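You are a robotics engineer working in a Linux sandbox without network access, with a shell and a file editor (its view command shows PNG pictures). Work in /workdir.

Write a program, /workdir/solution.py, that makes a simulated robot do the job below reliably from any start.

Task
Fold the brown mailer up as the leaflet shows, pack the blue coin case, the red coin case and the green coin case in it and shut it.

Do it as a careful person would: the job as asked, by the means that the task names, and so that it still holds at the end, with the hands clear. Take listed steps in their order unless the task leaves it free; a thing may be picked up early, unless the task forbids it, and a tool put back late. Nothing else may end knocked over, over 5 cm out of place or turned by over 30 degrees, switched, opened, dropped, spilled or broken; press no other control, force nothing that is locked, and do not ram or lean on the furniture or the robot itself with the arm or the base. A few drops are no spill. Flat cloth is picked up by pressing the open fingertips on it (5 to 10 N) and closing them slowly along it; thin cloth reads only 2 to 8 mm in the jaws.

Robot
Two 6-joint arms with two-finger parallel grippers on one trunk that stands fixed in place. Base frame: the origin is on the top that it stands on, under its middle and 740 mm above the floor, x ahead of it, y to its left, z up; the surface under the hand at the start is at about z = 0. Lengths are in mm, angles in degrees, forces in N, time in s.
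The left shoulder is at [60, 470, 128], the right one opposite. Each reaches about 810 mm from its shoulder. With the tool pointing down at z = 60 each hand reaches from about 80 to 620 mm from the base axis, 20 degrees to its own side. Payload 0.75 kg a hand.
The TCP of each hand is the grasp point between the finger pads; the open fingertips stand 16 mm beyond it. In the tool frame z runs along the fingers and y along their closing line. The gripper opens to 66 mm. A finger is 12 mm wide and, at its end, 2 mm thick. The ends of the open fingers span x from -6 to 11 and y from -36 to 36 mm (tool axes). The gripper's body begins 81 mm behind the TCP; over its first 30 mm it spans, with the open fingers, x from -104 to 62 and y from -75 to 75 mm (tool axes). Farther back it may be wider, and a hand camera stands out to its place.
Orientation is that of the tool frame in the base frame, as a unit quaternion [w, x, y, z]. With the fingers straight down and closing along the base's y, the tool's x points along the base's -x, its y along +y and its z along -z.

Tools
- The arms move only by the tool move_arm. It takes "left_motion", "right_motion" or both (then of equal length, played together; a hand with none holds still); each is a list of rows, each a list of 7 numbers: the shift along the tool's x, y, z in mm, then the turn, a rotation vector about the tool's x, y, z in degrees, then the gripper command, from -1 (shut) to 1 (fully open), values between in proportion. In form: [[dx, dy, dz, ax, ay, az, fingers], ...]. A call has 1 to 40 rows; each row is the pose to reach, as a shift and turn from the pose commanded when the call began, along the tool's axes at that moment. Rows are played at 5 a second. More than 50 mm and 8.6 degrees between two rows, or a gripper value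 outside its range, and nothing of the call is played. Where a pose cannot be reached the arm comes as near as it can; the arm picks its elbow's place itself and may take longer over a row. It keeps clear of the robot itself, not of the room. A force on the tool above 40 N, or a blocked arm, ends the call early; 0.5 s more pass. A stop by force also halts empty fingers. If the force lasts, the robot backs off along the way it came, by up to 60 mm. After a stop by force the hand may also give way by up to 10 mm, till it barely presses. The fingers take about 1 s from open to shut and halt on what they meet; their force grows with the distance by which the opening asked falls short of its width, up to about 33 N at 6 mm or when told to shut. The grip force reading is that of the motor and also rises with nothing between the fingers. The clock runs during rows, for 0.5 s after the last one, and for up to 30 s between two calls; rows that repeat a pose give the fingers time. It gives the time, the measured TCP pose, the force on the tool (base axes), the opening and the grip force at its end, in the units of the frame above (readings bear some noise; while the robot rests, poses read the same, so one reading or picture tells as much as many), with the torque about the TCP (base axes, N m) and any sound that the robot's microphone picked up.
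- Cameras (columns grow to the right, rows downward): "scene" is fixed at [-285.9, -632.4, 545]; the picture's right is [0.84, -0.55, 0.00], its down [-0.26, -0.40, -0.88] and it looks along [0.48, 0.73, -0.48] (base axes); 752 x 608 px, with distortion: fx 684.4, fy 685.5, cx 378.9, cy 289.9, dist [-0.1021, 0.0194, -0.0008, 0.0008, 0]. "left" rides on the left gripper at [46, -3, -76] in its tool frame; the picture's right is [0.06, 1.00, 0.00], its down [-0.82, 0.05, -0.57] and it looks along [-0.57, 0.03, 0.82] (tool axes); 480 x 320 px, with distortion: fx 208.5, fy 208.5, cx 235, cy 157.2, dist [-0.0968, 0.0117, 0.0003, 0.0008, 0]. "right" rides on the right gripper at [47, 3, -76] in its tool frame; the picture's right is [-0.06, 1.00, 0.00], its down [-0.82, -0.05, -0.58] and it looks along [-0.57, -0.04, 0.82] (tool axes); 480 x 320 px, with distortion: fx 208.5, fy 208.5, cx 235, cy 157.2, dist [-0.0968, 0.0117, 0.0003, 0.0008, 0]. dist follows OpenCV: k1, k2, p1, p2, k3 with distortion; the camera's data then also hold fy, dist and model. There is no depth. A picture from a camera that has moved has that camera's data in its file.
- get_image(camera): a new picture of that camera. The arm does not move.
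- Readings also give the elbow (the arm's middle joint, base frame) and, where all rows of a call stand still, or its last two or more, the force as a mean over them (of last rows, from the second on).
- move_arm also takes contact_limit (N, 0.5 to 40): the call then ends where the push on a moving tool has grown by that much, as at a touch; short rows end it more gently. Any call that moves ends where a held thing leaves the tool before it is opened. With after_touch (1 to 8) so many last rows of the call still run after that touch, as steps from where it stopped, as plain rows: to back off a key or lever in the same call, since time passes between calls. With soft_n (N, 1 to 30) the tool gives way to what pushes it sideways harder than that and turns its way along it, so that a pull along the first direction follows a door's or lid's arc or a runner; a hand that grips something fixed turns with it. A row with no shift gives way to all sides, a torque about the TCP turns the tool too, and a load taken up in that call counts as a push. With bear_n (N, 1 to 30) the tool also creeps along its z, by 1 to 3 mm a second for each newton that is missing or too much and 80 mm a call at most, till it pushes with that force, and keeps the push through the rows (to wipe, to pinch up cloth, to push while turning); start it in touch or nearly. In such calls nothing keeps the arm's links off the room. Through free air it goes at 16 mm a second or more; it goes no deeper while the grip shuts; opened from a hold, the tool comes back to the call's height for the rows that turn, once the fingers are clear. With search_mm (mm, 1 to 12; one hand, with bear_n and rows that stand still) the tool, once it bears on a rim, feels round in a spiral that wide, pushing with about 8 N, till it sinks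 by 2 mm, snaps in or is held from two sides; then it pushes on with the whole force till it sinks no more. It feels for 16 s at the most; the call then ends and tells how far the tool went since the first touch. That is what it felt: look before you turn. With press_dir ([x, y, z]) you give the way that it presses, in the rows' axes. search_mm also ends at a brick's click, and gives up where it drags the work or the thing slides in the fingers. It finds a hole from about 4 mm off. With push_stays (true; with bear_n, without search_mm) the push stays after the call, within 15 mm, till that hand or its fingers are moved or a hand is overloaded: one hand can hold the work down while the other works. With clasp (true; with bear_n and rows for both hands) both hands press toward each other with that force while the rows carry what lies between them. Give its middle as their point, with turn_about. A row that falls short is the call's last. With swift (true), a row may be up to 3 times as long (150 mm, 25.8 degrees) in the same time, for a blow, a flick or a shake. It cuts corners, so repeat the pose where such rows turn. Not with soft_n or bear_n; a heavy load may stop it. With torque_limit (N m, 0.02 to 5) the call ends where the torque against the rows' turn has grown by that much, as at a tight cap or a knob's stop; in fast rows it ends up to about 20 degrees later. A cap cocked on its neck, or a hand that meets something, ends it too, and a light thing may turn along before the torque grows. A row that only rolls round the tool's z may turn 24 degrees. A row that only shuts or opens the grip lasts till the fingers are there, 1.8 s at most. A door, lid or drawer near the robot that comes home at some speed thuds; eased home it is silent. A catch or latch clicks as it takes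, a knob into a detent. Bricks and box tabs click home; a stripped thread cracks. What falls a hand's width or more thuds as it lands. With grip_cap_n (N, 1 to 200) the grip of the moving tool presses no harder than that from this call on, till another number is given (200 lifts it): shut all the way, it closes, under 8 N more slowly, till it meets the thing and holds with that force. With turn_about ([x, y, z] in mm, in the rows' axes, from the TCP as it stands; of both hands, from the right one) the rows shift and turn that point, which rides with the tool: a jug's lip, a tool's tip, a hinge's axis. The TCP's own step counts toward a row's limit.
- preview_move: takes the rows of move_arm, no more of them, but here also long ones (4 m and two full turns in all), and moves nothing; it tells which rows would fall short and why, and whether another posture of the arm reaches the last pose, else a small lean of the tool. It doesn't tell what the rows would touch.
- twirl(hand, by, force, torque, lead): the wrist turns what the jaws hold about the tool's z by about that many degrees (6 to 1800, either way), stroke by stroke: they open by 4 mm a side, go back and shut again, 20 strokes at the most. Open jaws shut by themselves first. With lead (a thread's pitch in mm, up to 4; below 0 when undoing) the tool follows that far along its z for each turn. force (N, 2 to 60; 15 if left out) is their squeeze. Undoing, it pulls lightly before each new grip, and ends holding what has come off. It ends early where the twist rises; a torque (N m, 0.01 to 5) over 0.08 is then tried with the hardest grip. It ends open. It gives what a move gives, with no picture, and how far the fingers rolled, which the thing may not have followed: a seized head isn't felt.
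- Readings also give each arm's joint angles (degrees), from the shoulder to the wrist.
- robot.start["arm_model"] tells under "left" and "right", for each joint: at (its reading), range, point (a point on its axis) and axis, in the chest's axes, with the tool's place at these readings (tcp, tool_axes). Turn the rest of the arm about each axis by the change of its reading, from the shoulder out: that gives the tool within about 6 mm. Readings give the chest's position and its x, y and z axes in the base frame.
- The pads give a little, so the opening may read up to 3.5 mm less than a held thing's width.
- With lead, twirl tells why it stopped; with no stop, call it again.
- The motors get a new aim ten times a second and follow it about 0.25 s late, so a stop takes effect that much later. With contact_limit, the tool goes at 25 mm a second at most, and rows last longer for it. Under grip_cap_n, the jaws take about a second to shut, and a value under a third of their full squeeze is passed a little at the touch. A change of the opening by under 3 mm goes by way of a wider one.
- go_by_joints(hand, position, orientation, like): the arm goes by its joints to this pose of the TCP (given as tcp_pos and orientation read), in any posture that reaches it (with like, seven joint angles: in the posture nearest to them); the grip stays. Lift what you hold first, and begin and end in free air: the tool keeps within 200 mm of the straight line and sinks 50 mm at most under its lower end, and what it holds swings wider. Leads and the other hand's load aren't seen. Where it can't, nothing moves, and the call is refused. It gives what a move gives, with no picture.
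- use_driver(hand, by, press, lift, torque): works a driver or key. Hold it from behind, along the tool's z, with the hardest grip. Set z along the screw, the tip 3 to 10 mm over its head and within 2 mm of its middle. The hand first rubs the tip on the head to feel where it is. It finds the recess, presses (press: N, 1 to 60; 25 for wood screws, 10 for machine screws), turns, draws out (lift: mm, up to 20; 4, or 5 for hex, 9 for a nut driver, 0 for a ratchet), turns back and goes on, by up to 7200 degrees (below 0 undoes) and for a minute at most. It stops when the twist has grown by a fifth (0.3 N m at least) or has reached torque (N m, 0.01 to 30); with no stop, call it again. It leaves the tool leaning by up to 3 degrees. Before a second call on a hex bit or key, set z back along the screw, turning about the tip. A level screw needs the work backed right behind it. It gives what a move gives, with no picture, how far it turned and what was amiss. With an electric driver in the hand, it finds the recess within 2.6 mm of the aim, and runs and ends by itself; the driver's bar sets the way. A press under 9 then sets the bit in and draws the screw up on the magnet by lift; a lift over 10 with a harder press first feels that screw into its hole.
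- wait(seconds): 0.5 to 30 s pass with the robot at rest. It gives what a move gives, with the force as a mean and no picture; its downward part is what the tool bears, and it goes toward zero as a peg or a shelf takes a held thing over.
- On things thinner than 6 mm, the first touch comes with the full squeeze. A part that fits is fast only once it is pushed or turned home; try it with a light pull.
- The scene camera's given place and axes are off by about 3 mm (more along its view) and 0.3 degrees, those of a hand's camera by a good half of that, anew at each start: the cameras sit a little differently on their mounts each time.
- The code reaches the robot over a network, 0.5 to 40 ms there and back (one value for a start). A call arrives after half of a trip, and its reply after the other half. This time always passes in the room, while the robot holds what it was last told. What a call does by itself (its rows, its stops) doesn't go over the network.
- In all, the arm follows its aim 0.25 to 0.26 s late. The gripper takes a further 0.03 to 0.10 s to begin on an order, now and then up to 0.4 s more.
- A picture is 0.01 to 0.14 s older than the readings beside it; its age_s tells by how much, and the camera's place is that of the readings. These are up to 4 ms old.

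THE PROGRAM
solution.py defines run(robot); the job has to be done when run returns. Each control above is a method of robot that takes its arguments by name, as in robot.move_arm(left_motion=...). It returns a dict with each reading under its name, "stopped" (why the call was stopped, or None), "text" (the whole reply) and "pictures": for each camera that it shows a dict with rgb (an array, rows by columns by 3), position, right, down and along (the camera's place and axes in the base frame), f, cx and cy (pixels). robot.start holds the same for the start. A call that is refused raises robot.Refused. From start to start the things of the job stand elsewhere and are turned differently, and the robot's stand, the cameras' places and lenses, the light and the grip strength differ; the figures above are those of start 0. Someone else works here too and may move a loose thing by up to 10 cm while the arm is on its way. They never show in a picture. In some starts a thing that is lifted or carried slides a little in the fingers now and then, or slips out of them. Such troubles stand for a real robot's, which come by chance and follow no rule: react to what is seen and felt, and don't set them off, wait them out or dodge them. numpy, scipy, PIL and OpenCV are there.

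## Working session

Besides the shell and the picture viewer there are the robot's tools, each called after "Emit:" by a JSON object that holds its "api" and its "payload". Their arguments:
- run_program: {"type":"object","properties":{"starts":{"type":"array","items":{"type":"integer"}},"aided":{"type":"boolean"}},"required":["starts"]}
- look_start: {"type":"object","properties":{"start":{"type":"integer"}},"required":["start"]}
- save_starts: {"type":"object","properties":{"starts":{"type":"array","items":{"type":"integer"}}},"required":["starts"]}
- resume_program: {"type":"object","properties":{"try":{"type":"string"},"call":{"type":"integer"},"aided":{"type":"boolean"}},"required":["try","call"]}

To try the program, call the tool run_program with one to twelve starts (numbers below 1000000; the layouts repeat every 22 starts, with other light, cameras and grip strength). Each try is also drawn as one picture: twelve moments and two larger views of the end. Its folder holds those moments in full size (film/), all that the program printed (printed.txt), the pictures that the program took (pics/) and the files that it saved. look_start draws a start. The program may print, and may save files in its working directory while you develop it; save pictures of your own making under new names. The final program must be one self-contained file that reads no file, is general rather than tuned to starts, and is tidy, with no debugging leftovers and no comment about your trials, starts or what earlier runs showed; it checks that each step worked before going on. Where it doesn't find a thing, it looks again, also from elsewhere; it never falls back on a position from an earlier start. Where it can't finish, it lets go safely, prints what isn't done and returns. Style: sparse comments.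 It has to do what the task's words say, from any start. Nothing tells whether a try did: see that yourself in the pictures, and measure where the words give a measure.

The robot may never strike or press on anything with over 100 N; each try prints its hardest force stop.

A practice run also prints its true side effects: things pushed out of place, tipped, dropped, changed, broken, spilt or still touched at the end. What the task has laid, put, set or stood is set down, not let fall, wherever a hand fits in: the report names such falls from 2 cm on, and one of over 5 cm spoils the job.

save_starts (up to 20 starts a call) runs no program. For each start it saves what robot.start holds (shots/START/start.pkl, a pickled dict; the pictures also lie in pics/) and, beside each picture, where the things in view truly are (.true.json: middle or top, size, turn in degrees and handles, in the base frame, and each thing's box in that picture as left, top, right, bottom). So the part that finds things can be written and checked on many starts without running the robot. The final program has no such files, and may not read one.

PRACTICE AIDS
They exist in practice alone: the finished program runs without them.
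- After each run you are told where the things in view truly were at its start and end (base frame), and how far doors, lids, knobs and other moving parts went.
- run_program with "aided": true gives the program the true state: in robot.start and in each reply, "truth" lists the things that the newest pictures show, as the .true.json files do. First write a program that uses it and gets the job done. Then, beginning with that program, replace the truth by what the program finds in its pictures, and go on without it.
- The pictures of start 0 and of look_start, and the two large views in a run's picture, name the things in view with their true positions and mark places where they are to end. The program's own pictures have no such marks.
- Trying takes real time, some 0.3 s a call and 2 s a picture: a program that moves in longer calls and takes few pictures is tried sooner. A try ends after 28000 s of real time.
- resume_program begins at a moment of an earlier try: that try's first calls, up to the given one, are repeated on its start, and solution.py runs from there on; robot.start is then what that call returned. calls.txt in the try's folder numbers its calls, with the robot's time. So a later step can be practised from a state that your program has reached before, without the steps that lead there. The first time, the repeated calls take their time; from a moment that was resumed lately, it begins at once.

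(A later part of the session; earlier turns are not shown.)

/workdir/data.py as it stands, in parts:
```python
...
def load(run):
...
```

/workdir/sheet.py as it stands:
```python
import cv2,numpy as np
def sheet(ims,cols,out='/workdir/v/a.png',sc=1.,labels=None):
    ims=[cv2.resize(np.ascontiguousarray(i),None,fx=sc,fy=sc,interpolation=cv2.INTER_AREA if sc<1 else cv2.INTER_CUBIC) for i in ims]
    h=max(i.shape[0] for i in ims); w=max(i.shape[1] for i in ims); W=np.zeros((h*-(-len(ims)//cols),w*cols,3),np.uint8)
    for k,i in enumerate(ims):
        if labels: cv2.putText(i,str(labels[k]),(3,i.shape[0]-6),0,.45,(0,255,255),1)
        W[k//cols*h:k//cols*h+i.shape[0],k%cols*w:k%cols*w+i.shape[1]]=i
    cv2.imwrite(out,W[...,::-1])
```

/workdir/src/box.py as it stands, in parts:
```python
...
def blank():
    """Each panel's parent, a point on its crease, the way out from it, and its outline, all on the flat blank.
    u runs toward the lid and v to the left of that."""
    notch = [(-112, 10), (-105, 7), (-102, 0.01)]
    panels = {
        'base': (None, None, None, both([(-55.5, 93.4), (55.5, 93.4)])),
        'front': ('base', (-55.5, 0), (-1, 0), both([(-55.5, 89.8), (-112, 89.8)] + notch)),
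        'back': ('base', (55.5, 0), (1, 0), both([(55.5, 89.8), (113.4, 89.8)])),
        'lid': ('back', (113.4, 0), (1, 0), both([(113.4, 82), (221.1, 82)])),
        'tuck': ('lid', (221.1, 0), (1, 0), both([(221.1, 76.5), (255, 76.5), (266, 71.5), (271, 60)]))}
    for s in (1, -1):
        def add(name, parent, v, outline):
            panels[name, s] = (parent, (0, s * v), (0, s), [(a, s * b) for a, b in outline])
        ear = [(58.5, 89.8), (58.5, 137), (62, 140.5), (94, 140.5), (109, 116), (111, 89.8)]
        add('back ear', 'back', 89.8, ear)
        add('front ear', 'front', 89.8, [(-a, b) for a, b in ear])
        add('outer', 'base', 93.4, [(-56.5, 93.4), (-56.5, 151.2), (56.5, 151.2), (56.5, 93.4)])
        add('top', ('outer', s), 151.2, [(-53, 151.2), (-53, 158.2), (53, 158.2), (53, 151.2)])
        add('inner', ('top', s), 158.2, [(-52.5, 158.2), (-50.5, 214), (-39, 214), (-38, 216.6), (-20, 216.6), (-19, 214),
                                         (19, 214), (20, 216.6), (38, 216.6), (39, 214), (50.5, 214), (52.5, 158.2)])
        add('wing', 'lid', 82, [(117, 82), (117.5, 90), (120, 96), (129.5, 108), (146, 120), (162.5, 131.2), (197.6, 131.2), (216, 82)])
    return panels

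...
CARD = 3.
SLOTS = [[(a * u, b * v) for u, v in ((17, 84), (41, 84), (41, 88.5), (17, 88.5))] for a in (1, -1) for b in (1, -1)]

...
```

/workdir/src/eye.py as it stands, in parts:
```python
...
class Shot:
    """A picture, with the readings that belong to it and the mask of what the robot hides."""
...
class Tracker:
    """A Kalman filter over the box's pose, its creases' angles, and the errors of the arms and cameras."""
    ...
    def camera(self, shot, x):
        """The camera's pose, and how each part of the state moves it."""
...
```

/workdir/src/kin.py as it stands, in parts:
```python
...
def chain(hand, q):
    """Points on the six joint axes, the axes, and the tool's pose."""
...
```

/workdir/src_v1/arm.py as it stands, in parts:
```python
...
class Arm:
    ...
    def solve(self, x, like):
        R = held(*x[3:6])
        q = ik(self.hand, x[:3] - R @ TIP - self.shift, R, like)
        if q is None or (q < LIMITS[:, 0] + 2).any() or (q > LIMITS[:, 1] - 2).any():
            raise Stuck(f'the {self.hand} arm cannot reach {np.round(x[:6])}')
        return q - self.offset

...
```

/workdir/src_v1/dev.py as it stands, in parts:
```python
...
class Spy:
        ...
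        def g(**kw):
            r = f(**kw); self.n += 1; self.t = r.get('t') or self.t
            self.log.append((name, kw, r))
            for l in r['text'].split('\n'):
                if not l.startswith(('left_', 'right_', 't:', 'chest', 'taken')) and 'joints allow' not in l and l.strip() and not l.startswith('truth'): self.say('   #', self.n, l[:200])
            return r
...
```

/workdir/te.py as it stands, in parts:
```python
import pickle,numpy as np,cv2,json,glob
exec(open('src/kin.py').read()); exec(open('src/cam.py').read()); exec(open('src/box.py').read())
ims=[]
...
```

```bash
cd /workdir && python3 - <<'E'
import re
s=open('src/box.py').read()
s=s.replace("notch = [(-112, 10), (-105, 7), (-102, 0.01)]","notch = [(-112.3, 10), (-105, 7), (-102, 0.01)]").replace("(-112, 89.8)] + notch","(-112.3, 89.8)] + notch")
s=s.replace("(266, 71.5), (271, 60)","(266.5, 71.5), (272, 60)")
s=s.replace("(58.5, 137), (62, 140.5), (94, 140.5)","(58.5, 137.7), (62, 141.2), (94, 141.2)")
s=s.replace("[(-56.5, 93.4), (-56.5, 151.2), (56.5, 151.2), (56.5, 93.4)]","[(-56.8, 93.4), (-56.8, 151.2), (56.8, 151.2), (56.8, 93.4)]")
s=s.replace("[(-53, 151.2), (-53, 158.2), (53, 158.2), (53, 151.2)]","[(-52.5, 151.2), (-52.5, 158.2), (52.5, 158.2), (52.5, 151.2)]")
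s=s.replace("(162.5, 131.2), (197.6, 131.2)","(162.5, 132.3), (197.6, 132.3)")
s=s.replace("((17, 84), (41, 84),","((17, 84.5), (41, 84.5),")
open('src/box.py','w').write(s)
E
time python3 t3.py
cat > t6.py <<'E'
"""Regression of the arm's error model."""
from tv import *
F=pickle.load(open('/tmp/fits.pkl','rb'))
def lev(hand,q):
    pts,axes,p,R=chain(hand,q)
    links=np.array([pts[2]-pts[1],pts[3]-pts[2],p-pts[3],R[:,0]*100])
    return axes@np.cross(links,[0,0,-1]).T/300
rows=[]
for d in F:
    h=d['cam']; T=Tracker(); s=Shot(h,d['pic'],d['read'])
    p0,C0,M=T.camera(s,np.zeros(SIZE))
    # twist about the camera
    G=np.eye(6); G[:3,3:]=-np.array([[0,-p0[2],p0[1]],[p0[2],0,-p0[0]],[-p0[1],p0[0],0]]); G[3:]*=180/np.pi
    M=M@G.T
    t=M.T@d['x']; Sp=M.T@d['P']@M; S0=M.T@T.P@M
    L=np.linalg.inv(Sp)-np.linalg.inv(S0); w,V=np.linalg.eigh(L); L=(V*np.maximum(w,1e-4))@V.T
    z=np.linalg.solve(L,np.linalg.solve(Sp,t))
    rows.append(dict(key=(d['run'].split('_')[1],h),h=h,q=s.q,z=z,t=t,S=np.linalg.inv(L),Mz=M[ZERO[h]].T,Mm=M[MOUNT[h]].T,lev=lev(h,s.q),F=np.array(d['read'][h+'_ft_force']),tag=d['tag'],run=d['run'],share=d['share'],n=d['n_pts'],gap=d['read'][h+'_finger_gap'],x=d['x']))
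pickle.dump(rows,open('/tmp/rows.pkl','wb'))
for r in rows:
    if r['share']>.45 and r['run'][:3] in('034','035','036'): print(r['run'],r['h'][0],f"{r['tag'][:16]:16s}",r['q'].round(0),'t',r['t'],'dq',r['x'][ZERO[r['h']]]+r['x'][PLAY[r['h']]],r['n'],round(r['share'],2))
E
python3 t6.py | cut -c1-200 | head -120
```

```text
286
034_start5 l cloth held       [ 30.  12. 118.   0.  36.  33.] t [-1.8 -1.6 -1.5  0.1  0.2 -0.8] dq [ 0.4  0.2  0.1  0.2 -0.1 -0.5] 42 0.47
034_start5 l dragged by [-63. [110.  -2. 137. -16.  50. -58.] t [ 0.5  8.3 -1.5  0.6  1.2  3.8] dq [-0.4 -0.4  0.6  2.1  0.3  1.9] 99 0.64
034_start5 r holding          [82. 53. 56. 42. 47. 48.] t [-7.3  5.7  3.6  1.7 -0.2 -0.8] dq [ 0.8 -0.  -0.4  0.2 -1.9  0.5] 98 0.58
034_start5 l holding          [137.  25. 103. -30.  94.  59.] t [ 2.8  2.8 -5.3  0.6  0.6  2.4] dq [-0.7  0.2  0.8  1.8 -0.4  1.2] 136 0.58
034_start5 l begun            [133.  20. 112. -29.  82.  57.] t [ 1.4  2.9 -4.1  0.7  0.5  3. ] dq [-0.7  0.3  0.5  1.9  0.   1.3] 159 0.58
034_start5 l held             [119.   6. 125. -27.  67.  46.] t [-2.6  4.9 -2.5  0.4  0.7  3.2] dq [-0.2  0.1  0.4  1.9  0.4  2. ] 140 0.67
034_start5 l front free       [122.  -4. 121. -13.  72.  39.] t [-1.8  3.7  0.7  0.8  1.6  2.8] dq [-0.5 -0.4  0.4  2.2  0.2  1.3] 153 0.67
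034_start5 l pinched          [115. -13. 142.  -0.  52.  26.] t [-2.4  2.3  0.1  0.7  1.1  3.9] dq [-0.6 -0.2  0.4  1.7  0.   2.3] 103 0.7
034_start5 l shifted to [ 60. [105.  -5. 132.   0.  52.  44.] t [-1.9  0.9  0.1  0.4  0.9  3.5] dq [-0.4 -0.2  0.4  1.2 -0.1  2.3] 103 0.72
034_start5 l creased          [105.  -5. 132.  -0.  52.  45.] t [-2.6  0.4  1.3  0.7  0.9  3.6] dq [-0.3 -0.1  0.1  1.3  0.5  2.4] 102 0.74
034_start5 r creased          [67. 40. 70. 44. 51. -1.] t [-5.4  5.5  1.2  1.1  0.  -0.7] dq [ 0.7  0.  -0.1  0.7 -1.4  0.3] 141 0.61
034_start5 l side held        [ 18.  -2. 120.  24.  75. -48.] t [-0.2 -1.6  2.4 -1.7  1.   3.3] dq [-0.9 -0.1 -0.1  2.4 -0.   1.4] 135 0.54
034_start5 r side held        [71. 32. 93. 47. 41.  5.] t [-5.5  6.2  1.3  1.1 -0.  -0.8] dq [ 0.8  0.1 -0.3  0.9 -1.3  0.3] 207 0.69
034_start5 l under            [ 15.   8. 123.  33.  75. -57.] t [ 0.2 -3.2  1.8 -1.4  0.8  3.6] dq [-0.7 -0.1  0.1  2.7 -0.3  1.3] 119 0.56
034_start5 l lid 45           [ 24. -10. 119.  32.  86. -39.] t [ 0.2 -3.5  0.8 -1.6  1.5  3.4] dq [-0.8  0.2  0.2  2.6 -0.6  1.6] 140 0.58
034_start5 r lid 45           [71. 32. 93. 47. 41.  5.] t [-4.6  6.1  1.3  1.2 -0.2 -0.7] dq [ 0.7  0.  -0.3  0.9 -1.4  0.1] 204 0.68
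034_start5 l lid 100          [ 65. -21. 118.  28.  74.   3.] t [-1.3 -0.6  3.6 -0.1  2.2  2.5] dq [-0.7 -0.2  0.   1.7  0.2  1.9] 84 0.71
034_start5 r lid 100          [71. 32. 93. 47. 41.  5.] t [-4.2  6.3  1.3  0.9  0.1 -0.5] dq [ 0.6  0.2 -0.5  0.8 -0.8  0.3] 220 0.67
034_start5 l lid held         [ 86.  -6. 129.  10.  46.  23.] t [-0.3 -0.1  0.6  0.1  1.4  3. ] dq [-0.6 -0.2  0.3  1.3 -0.2  1.7] 66 0.62
034_start5 r lid held         [71. 32. 93. 47. 40.  5.] t [-5.6  6.5  1.1  1.  -0.2 -0.6] dq [ 0.9  0.1 -0.4  0.7 -1.3  0.4] 220 0.67
034_start5 l error            [ 72. -18. 124.  26.  62.   6.] t [-0.2 -4.   1.2 -0.6  0.8  2.2] dq [-0.2  0.  -0.1  0.8 -1.   1.5] 66 0.7
034_start5 r error            [71. 32. 93. 47. 40.  5.] t [-5.   6.1  1.1  0.9  0.2 -0.6] dq [ 0.7  0.2 -0.4  1.  -0.9  0.2] 209 0.67
034_start17 l cloth held       [47. 31. 86. -0. 48. 33.] t [-0.7  0.2 -0.3  0.2  0.1 -0.2] dq [ 0.1  0.   0.  -0.   0.1 -0.1] 48 0.59
034_start17 l drawn out        [47. 31. 86.  0. 48. 33.] t [-5.6 -0.3 -1.5  0.1  1.8  1. ] dq [0.2 0.1 0.4 1.1 0.8 0.7] 44 0.5
034_start17 r drawn out        [85. 45. 59. -3. 68. -3.] t [-0.3 -3.6  0.6 -1.  -0.7 -1.2] dq [ 0.1 -0.2  0.4 -1.   0.8  1.5] 180 0.69
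034_start17 l dragged by [-92. [111.  -3. 139. -15.  49. -58.] t [-0.6 -0.8  0.2  0.3 -0.3 -1.1] dq [ 0.2  0.1 -0.1 -0.2  0.2 -0.7] 102 0.72
034_start17 l dragged by [-29. [119.  -3. 140. -10.  53. -34.] t [-0.4  0.  -0.7  0.2 -0.  -0.5] dq [ 0.1  0.1  0.   0.1 -0.  -0.4] 66 0.72
034_start17 l dragged by [-14. [120.  -2. 138.  -6.  55. -18.] t [ 0.3  0.8 -0.4 -0.3  0.1 -0.4] dq [ 0.1 -0.2  0.3 -0.1 -0.4 -0.1] 59 0.7
034_start17 l dragged by [-10. [120.  -0. 137.  -2.  56.  -3.] t [-0.4 -1.8 -0.9 -0.2  0.1 -0.4] dq [ 0.   0.2 -0.2 -0.2 -0.3 -0.3] 74 0.7
034_start17 l dragged by [-8.  [118.   0. 135.   2.  56.   9.] t [ 0.8 -0.5 -1.  -0.2  0.3 -1.1] dq [ 0.   0.   0.1 -0.  -0.4 -1.1] 91 0.66
034_start17 r holding          [87. 46. 68. 30. 29. 74.] t [-0.4 -4.1 -1.8 -1.   0.5 -0.5] dq [-0.  -0.3  0.9 -0.1  0.3  0.8] 94 0.59
034_start17 l holding          [149.  16. 119. -36.  84.  58.] t [ 2.5 -0.4  0.2  0.4 -0.2 -0.8] dq [-0.1 -0.2  0.4 -0.4 -0.3 -0.8] 134 0.59
034_start17 l begun            [142.  12. 126. -35.  73.  55.] t [ 1.5 -0.6 -1.1  0.2 -0.5 -0.9] dq [ 0.1  0.2  0.2 -0.6 -0.2 -0.4] 147 0.6
034_start17 l held             [124.  -0. 134. -34.  59.  36.] t [-0.6  1.3 -0.3  0.  -0.4 -0.2] dq [ 0.4  0.1  0.1 -0.3  0.2  0.3] 137 0.65
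034_start17 l front free       [126. -11. 129. -16.  67.  26.] t [ 0.7 -0.2  2.1  0.2  0.4 -0.3] dq [-0.2 -0.2 -0.2  0.4  0.2 -0.7] 141 0.68
034_start17 l pinched          [111. -19. 147.  -0.  52.   5.] t [-0.6 -0.1 -0.7 -0.1  0.1 -0.4] dq [ 0.2  0.1  0.   0.1 -0.2 -0.2] 99 0.7
034_start17 l shifted to [ 60. [105.  -4. 133.   0.  51.  44.] t [ 0.7  0.2 -0.3 -0.2  0.1 -0.6] dq [-0.  -0.1  0.1 -0.  -0.2 -0.6] 99 0.7
034_start17 l creased          [105.  -4. 133.  -0.  51.  45.] t [ 0.6  0.9  0.  -0.1 -0.1 -1.1] dq [ 0.1 -0.1  0.1 -0.1 -0.  -0.9] 97 0.71
034_start17 r creased          [67. 39. 70. 43. 52.  1.] t [-1.3 -5.  -3.  -1.6  0.9 -0.7] dq [-0.1 -0.1  0.9 -0.5  0.4  1.3] 134 0.61
034_start17 l side held        [ 22.   2. 116.  24.  75. -48.] t [ 0.6  0.3  2.  -0.5 -0.3 -0.8] dq [-0.  -0.2 -0.2  0.1  0.3 -0.8] 123 0.53
034_start17 r side held        [73. 29. 98. 46. 36. 10.] t [-1.7 -5.7 -0.7 -1.3  0.9 -0.9] dq [-0.1 -0.3  1.  -0.2  0.4  1.4] 196 0.69
034_start17 l under            [ 18.  12. 118.  32.  76. -58.] t [ 0.8 -0.8  0.5 -0.8 -0.5 -0.8] dq [ 0.1 -0.1 -0.1  0.2  0.1 -1. ] 119 0.57
034_start17 l lid 45           [ 27.  -6. 116.  32.  87. -40.] t [-1.  -0.3 -1.7 -0.4  0.3 -0.1] dq [-0.   0.   0.4  0.4 -0.2 -0.4] 141 0.63
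034_start17 r lid 45           [73. 29. 98. 46. 36. 11.] t [-0.4 -5.5 -1.8 -1.   0.5 -0.3] dq [-0.2 -0.2  0.9 -0.2  0.3  0.5] 183 0.68
034_start17 l lid 100          [ 65. -19. 117.  28.  74.  -1.] t [ 1.4 -0.2  0.8 -0.7 -0.1 -0.4] dq [-0.2 -0.  -0.1  0.3 -0.1 -0.9] 85 0.69
034_start17 r lid 100          [73. 29. 98. 46. 36. 11.] t [-0.2 -4.4 -1.7 -1.2  0.9 -0.2] dq [-0.2 -0.   0.6 -0.1  0.9  0.7] 199 0.67
034_start17 l error            [ 80. -12. 129.  28.  49.   4.] t [ 1.  -0.3 -0.1 -0.8 -0.2 -0.8] dq [-0.1 -0.1  0.   0.4 -0.3 -1.3] 60 0.59
034_start17 r error            [73. 29. 98. 47. 36. 10.] t [-0.3 -5.  -1.5 -1.1  0.7  0. ] dq [-0.2 -0.1  0.7 -0.2  0.8  0.4] 203 0.65
035_start6 l F 4 step 4       [ 92.  -3. 138. -15.  49. -62.] t [ 0.3  3.4 -0.8  0.6  0.9  1.7] dq [-0.5  0.   0.1  1.4  0.5  0.2] 134 0.69
035_start6 l F 4 step 10      [ 92.   3. 131. -15.  50. -63.] t [ 0.6  3.2 -1.2  0.5  0.9  1.4] dq [-0.5  0.   0.2  1.3  0.3 -0.1] 134 0.72
035_start6 l F 4 step 30      [ 92.  -3. 138. -15.  49. -63.] t [ 0.8  2.9 -1.   0.5  0.9  1.6] dq [-0.6  0.1  0.1  1.3  0.3  0.1] 140 0.68
035_start6 l F 4 turn         [ 91.  -1. 136. -13.  52. -50.] t [ 0.6  2.7 -1.4  0.2  1.   1.3] dq [-0.6 -0.   0.2  1.3 -0.  -0.2] 124 0.7
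035_start6 l F 4 turn         [ 92.  -3. 139. -16.  49. -62.] t [ 0.9  3.8 -1.   0.5  0.9  1.8] dq [-0.6 -0.   0.2  1.4  0.4  0.2] 139 0.68
035_start6 l F 12 step 4      [ 92.   3. 131. -15.  51. -63.] t [ 0.9  3.5 -1.2  0.5  1.   1.6] dq [-0.5 -0.   0.2  1.4  0.3 -0. ] 132 0.69
035_start6 l F 12 step 10     [ 92.  -3. 139. -16.  48. -62.] t [ 0.3  3.  -1.1  0.4  1.   1.7] dq [-0.5  0.   0.1  1.4  0.3  0.1] 142 0.69
035_start6 l F 12 step 30     [ 92.   3. 131. -15.  51. -63.] t [ 0.2  3.2 -1.2  0.5  1.   1.7] dq [-0.4  0.   0.1  1.4  0.4  0.2] 135 0.67
035_start6 l F 12 turn        [ 92.   5. 128. -13.  54. -51.] t [ 0.9  2.9 -1.6  0.3  1.1  1.2] dq [-0.6 -0.   0.3  1.4 -0.  -0.3] 127 0.69
035_start6 l F 12 turn        [ 92.   3. 131. -15.  51. -63.] t [ 0.6  3.2 -1.5  0.7  1.   1.6] dq [-0.5  0.1  0.1  1.4  0.5  0. ] 136 0.67
035_start6 l F 26 step 4      [ 92.  -3. 139. -16.  48. -62.] t [ 0.5  3.2 -1.2  0.4  1.   1.8] dq [-0.5  0.   0.1  1.4  0.3  0.2] 141 0.68
035_start6 l F 26 step 10     [ 92.   3. 131. -15.  51. -63.] t [ 1.2  3.2 -1.4  0.3  1.   1.7] dq [-0.6  0.   0.2  1.3  0.1  0.1] 139 0.69
035_start6 l F 26 step 30     [ 92.  -3. 139. -16.  49. -62.] t [ 0.1  3.6 -1.3  0.4  1.   1.8] dq [-0.5 -0.   0.2  1.4  0.2  0.3] 145 0.68
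035_start6 l F 26 turn        [ 92.  -2. 137. -13.  51. -51.] t [-0.1  1.9 -0.9  0.6  1.   1.1] dq [-0.4  0.1 -0.   1.4  0.4 -0.4] 130 0.69
035_start6 l F 26 turn        [ 92.  -3. 139. -16.  49. -62.] t [ 0.5  3.4 -1.4  0.4  1.   1.4] dq [-0.5 -0.   0.2  1.4  0.1 -0.1] 142 0.68
036_start14 l dragged by [-43. [112.  -9. 145. -16.  48. -21.] t [ 1.4  9.8 -0.3  0.9 -0.4  7. ] dq [-0.9 -0.1  0.4  1.   1.8  5.2] 133 0.69
036_start14 r holding          [82. 62. 38. 36. 53. 57.] t [ 0.9 -1.8  4.8  0.7 -1.1  1.3] dq [-0.1 -0.4 -0.2 -0.4  0.6 -1.3] 78 0.61
036_start14 l holding          [127.  31.  91. -14. 106.  75.] t [ 1.2  1.8 -7.1 -1.5 -3.1  4.4] dq [-0.4  0.4  0.9  0.8  0.7  5.3] 140 0.62
036_start14 l begun            [126.  24. 104. -13.  93.  75.] t [ 0.2  1.5 -6.2 -1.1 -3.   5.2] dq [-0.4  0.5  0.6  0.8  1.   5.6] 155 0.62
036_start14 l held             [119.   5. 127. -14.  76.  70.] t [-0.7  0.7 -2.9 -0.4 -2.1  4.8] dq [-0.3  0.4  0.3  0.3  1.1  4.6] 75 0.48
036_start14 l front free       [114.   1. 114.  -8.  77.  61.] t [-1.7 -0.1 -2.7  0.8 -1.1  6.6] dq [-0.5  0.3  0.3  0.8  1.3  5.7] 127 0.66
036_start14 l error            [114.   1. 114.  -8.  77.  61.] t [-1.7  0.6 -2.8  0.7 -1.1  6.1] dq [-0.4  0.3  0.4  0.7  1.2  5.4] 126 0.65
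036_start14 r error            [82. 62. 38. 36. 53. 57.] t [ 1.3 -2.5  5.   0.5 -0.8  1.5] dq [-0.2 -0.4 -0.2 -0.1  0.9 -1.5] 76 0.63
036_start7 l cloth held       [40. 26. 94.  0. 55. 44.] t [ 1.5  1.4 -2.7  0.1  0.1  1.2] dq [-0.3  0.2  0.2 -0.1 -0.3  0.9] 48 0.6
036_start7 r drawn out        [85. 47. 57. -0. 61.  1.] t [ 4.   0.1 -6.1 -0.4 -0.8 -1. ] dq [-0.2  0.5  0.2 -1.1 -0.4  1. ] 53 0.64
036_start7 r drawn out        [89. 46. 58. -1. 61.  5.] t [ 2.1 -1.1 -5.7 -0.8 -0.8 -2.4] dq [-0.1  0.4  0.3 -1.5  0.   2.7] 57 0.67
036_start7 l drawn out        [102.  -7. 121. -12.  62. -62.] t [-0.8  1.  -2.6  0.9 -0.3 -0.1] dq [ 0.2  0.3  0.2 -0.   0.4  0. ] 170 0.67
036_start7 l dragged by [10.  [105. -10. 146. -17.  40. -53.] t [ 0.7  1.  -2.3  0.8 -0.8 -0.2] dq [ 0.1  0.5  0.2 -0.6  0.4  0.2] 128 0.67
036_start7 l dragged by [-8.1 [106.  -9. 145. -17.  42. -51.] t [ 0.6  1.4 -2.7  0.6 -0.6 -0.3] dq [ 0.1  0.4  0.3 -0.5  0.1  0.2] 126 0.68
036_start7 r holding          [83. 49. 62. 42. 44. 48.] t [  0.9   0.4 -10.9  -1.2   0.   -0.7] dq [-0.   0.8  0.3 -0.4 -0.5  0.7] 99 0.55
036_start7 l holding          [134.  29.  95. -29.  98.  59.] t [ 3.9  1.8 -3.1  1.4 -0.4  0.2] dq [-0.3  0.2  0.7  0.4  0.1 -0.6] 132 0.62
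036_start7 l held             [119.   8. 121. -25.  71.  48.] t [ 1.   2.5 -3.1  1.1 -0.8 -0.1] dq [ 0.1  0.5  0.4 -0.1  0.5 -0. ] 142 0.67
036_start7 l front free       [121.  -1. 117. -12.  74.  43.] t [ 1.8  2.  -1.6  0.9 -0.1 -0.1] dq [-0.2  0.1  0.4  0.4  0.3 -0.5] 150 0.66
036_start7 l pinched          [116. -11. 139.  -0.  52.  33.] t [ 0.6  1.1  0.3  0.7 -0.2 -0.3] dq [-0.   0.1 -0.   0.1  0.6 -0.4] 102 0.7
036_start7 l shifted to [ 55. [106.  -7. 134.   0.  52.  37.] t [ 1.5  1.5 -2.1  0.4 -0.1  0.2] dq [-0.2  0.1  0.4 -0.  -0.1 -0. ] 102 0.74
036_start7 l creased          [106.  -6. 133.   0.  52.  37.] t [ 2.5  1.5 -2.3  0.4 -0.2 -0.1] dq [-0.3  0.1  0.4 -0.1 -0.  -0.3] 100 0.75
036_start7 r creased          [68. 24. 96. 50. 45. -6.] t [-1.7  0.7 -4.6 -1.6  0.5 -0.3] dq [ 0.2  0.6 -0.1 -1.   0.3  1.7] 146 0.56
036_start7 l side held        [ 32.  13. 101.  16.  87. -41.] t [ 0.9  0.2  0.8 -0.5  0.2  0.1] dq [-0.2 -0.  -0.2  0.4  0.1 -0.3] 113 0.55
036_start7 r side held        [ 74.  27. 101.  50.  37.  16.] t [-0.7  0.9 -4.9 -1.8  0.9 -0.5] dq [ 0.1  0.7 -0.2 -0.9  0.7  2. ] 154 0.62
036_start7 l under            [ 29.  20. 102.  24.  88. -47.] t [ 0.4 -1.2 -1.2 -0.6 -0.1  0.2] dq [-0.   0.1 -0.   0.5 -0.4 -0.3] 109 0.57
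036_start7 l lid 45           [ 36.   4. 104.  28.  95. -37.] t [ 0.4  0.2 -0.4 -0.7  0.2 -0.1] dq [-0.2  0.   0.1  0.5 -0.  -0.6] 142 0.62
036_start7 r lid 45           [ 74.  27. 101.  51.  37.  16.] t [-1.2  1.  -5.  -1.8  0.7 -0.6] dq [ 0.1  0.7 -0.2 -1.1  0.5  2.2] 154 0.64
036_start7 l lid 100          [ 74. -24. 117.  19.  72.   1.] t [-0.1 -3.  -6.9 -0.1  0.1  0.6] dq [ 0.1  0.4  0.8  0.1 -1.4  0.2] 91 0.63
036_start7 r lid 100          [ 74.  27. 101.  51.  37.  16.] t [-1.2  0.2 -7.6 -1.1  0.4 -0.4] dq [ 0.2  0.8  0.2 -0.1 -0.2  0.6] 158 0.61
036_start7 l lid held         [123.   2. 113. -23.  64.  65.] t [ 3.3  2.5 -4.4  1.  -0.6 -0.2] dq [-0.2  0.2  0.7  0.1  0.1 -0.5] 49 0.71
036_start7 r lid held         [ 74.  27. 101.  51.  36.  16.] t [-1.6  0.4 -5.1 -1.3  0.2 -0.9] dq [ 0.3  0.5  0.2 -0.7 -0.4  1.8] 135 0.64
036_start7 l lid free         [ 55. -17. 106.  28.  90. -14.] t [ 0.3 -2.1 -3.7 -0.4  0.2 -0.3] dq [ 0.1  0.3  0.4  0.3 -0.7 -0.6] 91 0.65
036_start7 r lid free         [ 74.  27. 101.  51.  36.  16.] t [-1.   1.1 -5.  -1.7  0.7 -0.6] dq [ 0.1  0.7 -0.2 -0.9  0.5  2. ] 159 0.62
034_start7 l cloth held       [ 41.  20. 104.  -5.  41.  49.] t [ 1.   0.6 -2.1  0.3 -0.4 -0.8] dq [ 0.   0.2  0.  -0.5 -0.4 -0.4] 46 0.55
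034_start7 r drawn out        [84. 50. 51.  0. 68. -6.] t [ 2.  -0.1 -5.1 -1.4 -0.9 -1.1] dq [-0.   0.6 -0.2 -1.3  0.8  1.3] 113 0.66
034_start7 l dragged by [-45. [110.  -3. 139. -15.  50. -59.] t [ 0.3  2.9 -3.5  0.4 -0.2  1. ] dq [-0.   0.4  0.4  0.1 -0.1  1. ] 91 0.63
034_start7 l dragged by [-5.  [113.  -5. 140. -15.  50. -55.] t [ 1.2  2.4 -3.6  0.4 -0.3  0.1] dq [-0.   0.3  0.5 -0.2 -0.3  0.2] 85 0.66
034_start7 r holding          [84. 49. 63. 40. 41. 54.] t [  0.1   0.5 -11.   -1.2   0.1  -0.6] dq [ 0.1  0.8  0.3 -0.4 -0.4  0.8] 95 0.54
034_start7 l holding          [140.  23. 106. -32.  91.  58.] t [ 4.3  0.9 -3.7  1.2 -0.7  0.2] dq [-0.4  0.4  0.7  0.3  0.  -0.5] 136 0.6
034_start7 l begun            [136.  18. 116. -31.  79.  57.] t [ 4.1  0.3 -5.   0.5 -1.2  0.4] dq [-0.3  0.7  0.5 -0.3  0.1  0.4] 157 0.6
034_start7 l held             [121.   4. 127. -29.  66.  43.] t [ 1.5  3.  -3.3  0.8 -0.9  0.4] dq [ 0.1  0.5  0.5 -0.1  0.4  0.4] 139 0.65
034_start7 l front free       [123.  -6. 123. -14.  71.  35.] t [ 2.4  1.1 -1.7  0.9 -0.3  0.3] dq [-0.3  0.1  0.3  0.3  0.4 -0.3] 149 0.66
034_start7 l pinched          [113. -15. 143.   0.  52.  19.] t [-1.   0.8  1.8  0.7  0.2  0.5] dq [-0.  -0.  -0.2  0.6  0.8  0.1] 98 0.69
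034_start7 l shifted to [ 60. [104.  -5. 132.   0.  52.  44.] t [ 2.   2.1 -1.6  0.4 -0.  -0.1] dq [-0.2 -0.   0.4  0.1  0.  -0.4] 99 0.7
034_start7 l creased          [105.  -5. 132.  -0.  52.  45.] t [ 1.5  1.6 -2.1  0.4 -0.   0.4] dq [-0.2  0.   0.4  0.1 -0.1  0.1] 97 0.7
034_start7 r creased          [67. 39. 70. 43. 51.  0.] t [-2.8  2.3 -7.3 -1.3 -0.3 -0. ] dq [ 0.5  0.7 -0.1 -1.2 -0.1  1.1] 137 0.59
034_start7 l side held        [ 20.   1. 117.  24.  75. -49.] t [-0.7 -0.6  0.5 -0.6 -0.3  0.1] dq [-0.  -0.3  0.2  0.5 -0.3 -0.3] 128 0.58
034_start7 r side held        [73. 29. 97. 46. 37.  9.] t [ 0.1  1.2 -5.2 -1.6  0.8 -0.2] dq [-0.   0.8 -0.4 -0.9  0.9  1.5] 198 0.64
034_start7 l under            [ 17.  10. 120.  32.  77. -58.] t [ 0.5 -0.1 -0.9 -0.6 -0.2  0.4] dq [-0.2  0.   0.1  0.6 -0.3 -0.4] 122 0.6
034_start7 l lid 45           [ 26.  -7. 116.  32.  88. -40.] t [-0.5 -0.8 -0.4 -0.5  0.2  0.2] dq [-0.  -0.   0.1  0.5 -0.2 -0.1] 141 0.61
034_start7 r lid 45           [73. 29. 97. 46. 37. 10.] t [-0.1  0.4 -6.  -1.4  0.9 -0.5] dq [-0.1  0.8 -0.1 -0.2  0.5  1.1] 195 0.67
034_start7 l lid 100          [ 64. -20. 118.  28.  75.  -1.] t [ 1.  -0.6 -0.7 -0.5  0.1 -0.2] dq [-0.2  0.1  0.1  0.4 -0.3 -0.6] 83 0.73
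034_start7 r lid 100          [73. 29. 97. 46. 37. 10.] t [-0.7  1.7 -5.6 -1.6  0.8 -0.5] dq [ 0.1  0.9 -0.4 -0.8  0.6  1.7] 205 0.66
034_start7 l lid held         [ 87.  -5. 129.  10.  46.  20.] t [ 1.7  2.7 -3.   0.  -0.  -0.2] dq [-0.3 -0.   0.7  0.2 -0.5 -0.7] 63 0.67
034_start7 r lid held         [73. 29. 97. 46. 37. 10.] t [-1.2  0.5 -5.  -1.2 -0.1 -0.6] dq [ 0.2  0.5  0.  -1.1 -0.2  1.6] 214 0.61
034_start7 l lid free         [ 50. -19. 109.  30.  90.  -9.] t [ 1.4  0.1 -1.  -0.5  0.2 -0.6] dq [-0.3  0.2  0.1  0.4 -0.  -0.9] 77 0.61
034_start7 r lid free         [73. 29. 97. 46. 37. 10.] t [-0.6  1.2 -4.8 -1.7  0.7 -0.6] dq [ 0.1  0.7 -0.3 -1.   0.6  2. ] 200 0.67
real	0m27.672s
user	0m53.981s
sys	0m0.311s
```

```bash
cd /workdir && cat > t7.py <<'E'
import pickle,numpy as np,sys
from scipy.optimize import minimize
np.set_printoptions(precision=2,suppress=True,linewidth=200)
R=[r for r in pickle.load(open('/tmp/rows.pkl','rb')) if r['share']>.52 and r['n']>70]
# thin out repeats of one posture
seen=set(); rows=[]
for r in R:
    k=(r['key'],tuple(np.round(r['q']/4)))
    if k not in seen: seen.add(k); rows.append(r)
keys=sorted({r['key'] for r in rows}); print(len(rows),keys)
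W=np.array([[0,0,0,0],[1,.7,.3,0],[0,.7,.3,0],[0,0,.3,.05],[0,0,.3,.05],[0,0,0,.05]])
def feats(r,mode):
    tau=(r['lev']*W).sum(1); out=[]
    for j in range(1,6):
        if 'g' in mode: out.append((f'g{j}',j,tau[j]/W[j].sum()))
        if 's' in mode: out.append((f's{j}',j,np.tanh(tau[j]/W[j].sum()/.08)))
    return out
def solve(mode,play,show=False,zs=np.array([.6,.6,.8,1.5,1.5,3])):
    nf=len(feats(rows[0],mode)); n=12*len(keys)+nf
    pr=np.r_[np.tile(np.r_[zs,1.2,1.2,1.8,.2,.2,.2],len(keys)),np.ones(nf)*2]
    H=np.diag(1/pr**2); g=np.zeros(n); c=0; As=[]
    for r in rows:
        A=np.zeros((6,n)); k=12*keys.index(r['key']); A[:,k:k+6]=r['Mz']; A[:,k+6:k+12]=r['Mm']
        for i,(_,j,v) in enumerate(feats(r,mode)): A[:,12*len(keys)+i]=r['Mz'][:,j]*v
        S=r['S']+r['Mz']@np.diag(play**2)@r['Mz'].T; Li=np.linalg.inv(S)
        H+=A.T@Li@A; g+=A.T@Li@r['z']; c+=r['z']@Li@r['z']+np.linalg.slogdet(S)[1]; As.append(A)
    th=np.linalg.solve(H,g); nll=.5*(c-g@th+np.linalg.slogdet(H)[1]+2*np.log(pr).sum())
    if show:
        sd=np.sqrt(np.diag(np.linalg.inv(H)))
        for i,k in enumerate(keys): print(k,th[12*i:12*i+6],th[12*i+6:12*i+12])
        print({f[0]:(round(th[12*len(keys)+i],2),round(sd[12*len(keys)+i],2)) for i,f in enumerate(feats(rows[0],mode))})
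        res=np.array([r['t']-A@th for r,A in zip(rows,As)]); print('res rms',res.std(0))
    return nll
for mode in ('','g','s','gs'):
    o=minimize(lambda p:solve(mode,np.exp(p)),np.log([.15,.15,.2,.3,.3,.3]),method='L-BFGS-B',bounds=[(-4,1)]*6,options=dict(maxiter=15))
    print(mode,o.fun,np.exp(o.x)); solve(mode,np.exp(o.x),True)
E
OMP_NUM_THREADS=1 python3 t7.py
```

```text
176 [('start14', 'left'), ('start14', 'right'), ('start17', 'left'), ('start17', 'right'), ('start5', 'left'), ('start5', 'right'), ('start6', 'left'), ('start7', 'left'), ('start7', 'right')]
 356.49192471725127 [0.09 0.05 0.12 0.05 0.16 0.11]
('start14', 'left') [-0.93  0.35  0.79  0.77  0.65  5.44] [-0.88 -0.33 -2.62  0.07  0.11  0.07]
('start14', 'right') [-0.17 -0.37 -0.14 -0.    0.56 -1.94] [-0.22  0.13 -0.66 -0.    0.01  0.  ]
('start17', 'left') [-0.06 -0.15 -0.02  0.07  0.18 -0.81] [-0.21 -0.22  0.82 -0.16 -0.08 -0.05]
('start17', 'right') [ 0.11 -0.25  0.82 -0.91  0.21  1.83] [-0.67  0.31 -1.9   0.05  0.02  0.04]
('start5', 'left') [-1.34 -0.07  0.7   2.59 -0.31  0.87] [-1.29  1.4  -2.18 -0.4   0.19  0.16]
('start5', 'right') [ 0.68  0.03 -0.42  0.29 -1.45  0.53] [ 0.97 -1.34 -0.02  0.02  0.11  0.05]
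('start6', 'left') [-0.64  0.08  0.14  1.41  0.23 -0.2 ] [ 0.24 -0.08 -0.61 -0.08 -0.03 -0.03]
('start7', 'left') [-0.59  0.2   0.2   0.79  0.21 -0.93] [-0.54  0.05  0.72 -0.14  0.3   0.23]
('start7', 'right') [ 0.02  0.31 -0.19 -1.4   1.04  2.19] [ 0.08 -1.49  4.51 -0.21  0.08  0.08]
{}
res rms [1.31 1.19 1.58 0.34 0.37 0.38]
g 358.3207611438864 [0.09 0.05 0.11 0.07 0.16 0.03]
('start14', 'left') [-0.92  0.27  0.99  0.83  0.75  5.39] [-0.79 -0.33 -2.46  0.05  0.1   0.06]
('start14', 'right') [-0.21 -0.38 -0.08 -0.08  0.74 -1.86] [-0.27  0.15 -0.77 -0.    0.01  0.  ]
('start17', 'left') [-0.04 -0.2   0.29  0.03  0.1  -0.77] [-0.16  0.02  0.56 -0.11 -0.09 -0.06]
('start17', 'right') [ 0.12 -0.34  1.1  -0.97  0.18  1.88] [-0.61  0.46 -2.4   0.05  0.02  0.04]
('start5', 'left') [-1.3  -0.13  1.04  2.56 -0.38  0.91] [-1.13  1.64 -2.44 -0.36  0.18  0.16]
('start5', 'right') [ 0.67 -0.05 -0.22  0.15 -1.38  0.65] [ 0.87 -1.39 -0.37  0.01  0.11  0.05]
('start6', 'left') [-0.64  0.01  0.35  1.47  0.28 -0.21] [ 0.18 -0.15 -0.59 -0.08 -0.03 -0.03]
('start7', 'left') [-0.56  0.15  0.54  0.78  0.15 -0.9 ] [-0.36  0.35  0.45 -0.09  0.29  0.22]
('start7', 'right') [ 0.05  0.22  0.1  -1.48  1.02  2.21] [ 0.17 -1.16  4.09 -0.22  0.06  0.06]
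{'g1': (np.float64(0.24), np.float64(0.14)), 'g2': (np.float64(-0.5), np.float64(0.19)), 'g3': (np.float64(-0.42), np.float64(0.12)), 'g4': (np.float64(0.13), np.float64(0.16)), 'g5': (np.float64(0.35), np.float64(0.22))}
res rms [1.31 1.16 1.58 0.33 0.37 0.37]
s 365.37340427387613 [0.09 0.05 0.12 0.07 0.16 0.03]
('start14', 'left') [-0.94  0.33  0.54  0.85  0.61  5.37] [-0.88 -0.25 -2.68  0.06  0.12  0.08]
('start14', 'right') [-0.17 -0.45 -0.24 -0.03  0.47 -1.96] [-0.17  0.13 -0.65 -0.    0.01 -0.  ]
('start17', 'left') [-0.06 -0.15 -0.2   0.06  0.02 -0.82] [-0.24  0.12  0.51 -0.1  -0.08 -0.04]
('start17', 'right') [ 0.11 -0.28  0.61 -0.92  0.16  1.83] [-0.56  0.41 -1.9   0.06  0.01  0.03]
('start5', 'left') [-1.34 -0.07  0.54  2.59 -0.48  0.86] [-1.28  1.77 -2.55 -0.35  0.2   0.17]
('start5', 'right') [ 0.68 -0.01 -0.64  0.24 -1.47  0.56] [ 1.   -1.3   0.07  0.02  0.1   0.05]
('start6', 'left') [-0.64  0.05 -0.1   1.48  0.18 -0.19] [ 0.3  -0.05 -0.66 -0.08 -0.04 -0.03]
('start7', 'left') [-0.57  0.2   0.01  0.8   0.09 -0.93] [-0.45  0.37  0.51 -0.09  0.31  0.24]
('start7', 'right') [ 0.05  0.35 -0.49 -1.44  1.    2.18] [ 0.14 -1.2   4.19 -0.22  0.07  0.07]
{'s1': (np.float64(0.01), np.float64(0.22)), 's2': (np.float64(0.27), np.float64(0.29)), 's3': (np.float64(-0.09), np.float64(0.02)), 's4': (np.float64(-0.02), np.float64(0.03)), 's5': (np.float64(0.07), np.float64(0.04))}
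res rms [1.3  1.16 1.59 0.33 0.37 0.37]
gs 368.49759260466885 [0.09 0.05 0.11 0.07 0.16 0.04]
('start14', 'left') [-0.9   0.35  0.48  0.86  0.73  5.41] [-0.75 -0.26 -2.4   0.05  0.12  0.08]
('start14', 'right') [-0.19 -0.47 -0.23 -0.03  0.53 -1.94] [-0.19  0.14 -0.71 -0.    0.01 -0.  ]
('start17', 'left') [-0.02 -0.12 -0.22  0.03  0.08 -0.76] [-0.11  0.11  0.61 -0.1  -0.1  -0.06]
('start17', 'right') [ 0.11 -0.32  0.68 -0.95  0.17  1.87] [-0.54  0.43 -2.07  0.05  0.02  0.04]
('start5', 'left') [-1.28 -0.04  0.52  2.56 -0.4   0.92] [-1.07  1.73 -2.41 -0.35  0.19  0.15]
('start5', 'right') [ 0.68 -0.04 -0.61  0.2  -1.43  0.6 ] [ 0.93 -1.31 -0.09  0.02  0.1   0.05]
('start6', 'left') [-0.64  0.06 -0.12  1.48  0.2  -0.19] [ 0.34 -0.06 -0.58 -0.08 -0.04 -0.04]
('start7', 'left') [-0.54  0.25  0.    0.78  0.17 -0.9 ] [-0.32  0.38  0.53 -0.09  0.29  0.22]
('start7', 'right') [ 0.05  0.3  -0.39 -1.45  1.    2.19] [ 0.18 -1.19  4.11 -0.21  0.06  0.06]
{'g1': (np.float64(0.27), np.float64(0.15)), 's1': (np.float64(-0.11), np.float64(0.23)), 'g2': (np.float64(-0.67), np.float64(0.2)), 's2': (np.float64(0.63), np.float64(0.31)), 'g3': (np.float64(-0.06), np.float64(0.26)), 's3': (np.float64(-0.08), np.float64(0.05)), 'g4': (np.float64(0.38), np.float64(0.28)), 's4': (np.float64(-0.05), np.float64(0.06)), 'g5': (np.float64(0.32), np.float64(0.76)), 's5': (np.float64(0.01), np.float64(0.15))}
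res rms [1.3  1.14 1.58 0.33 0.37 0.37]
```

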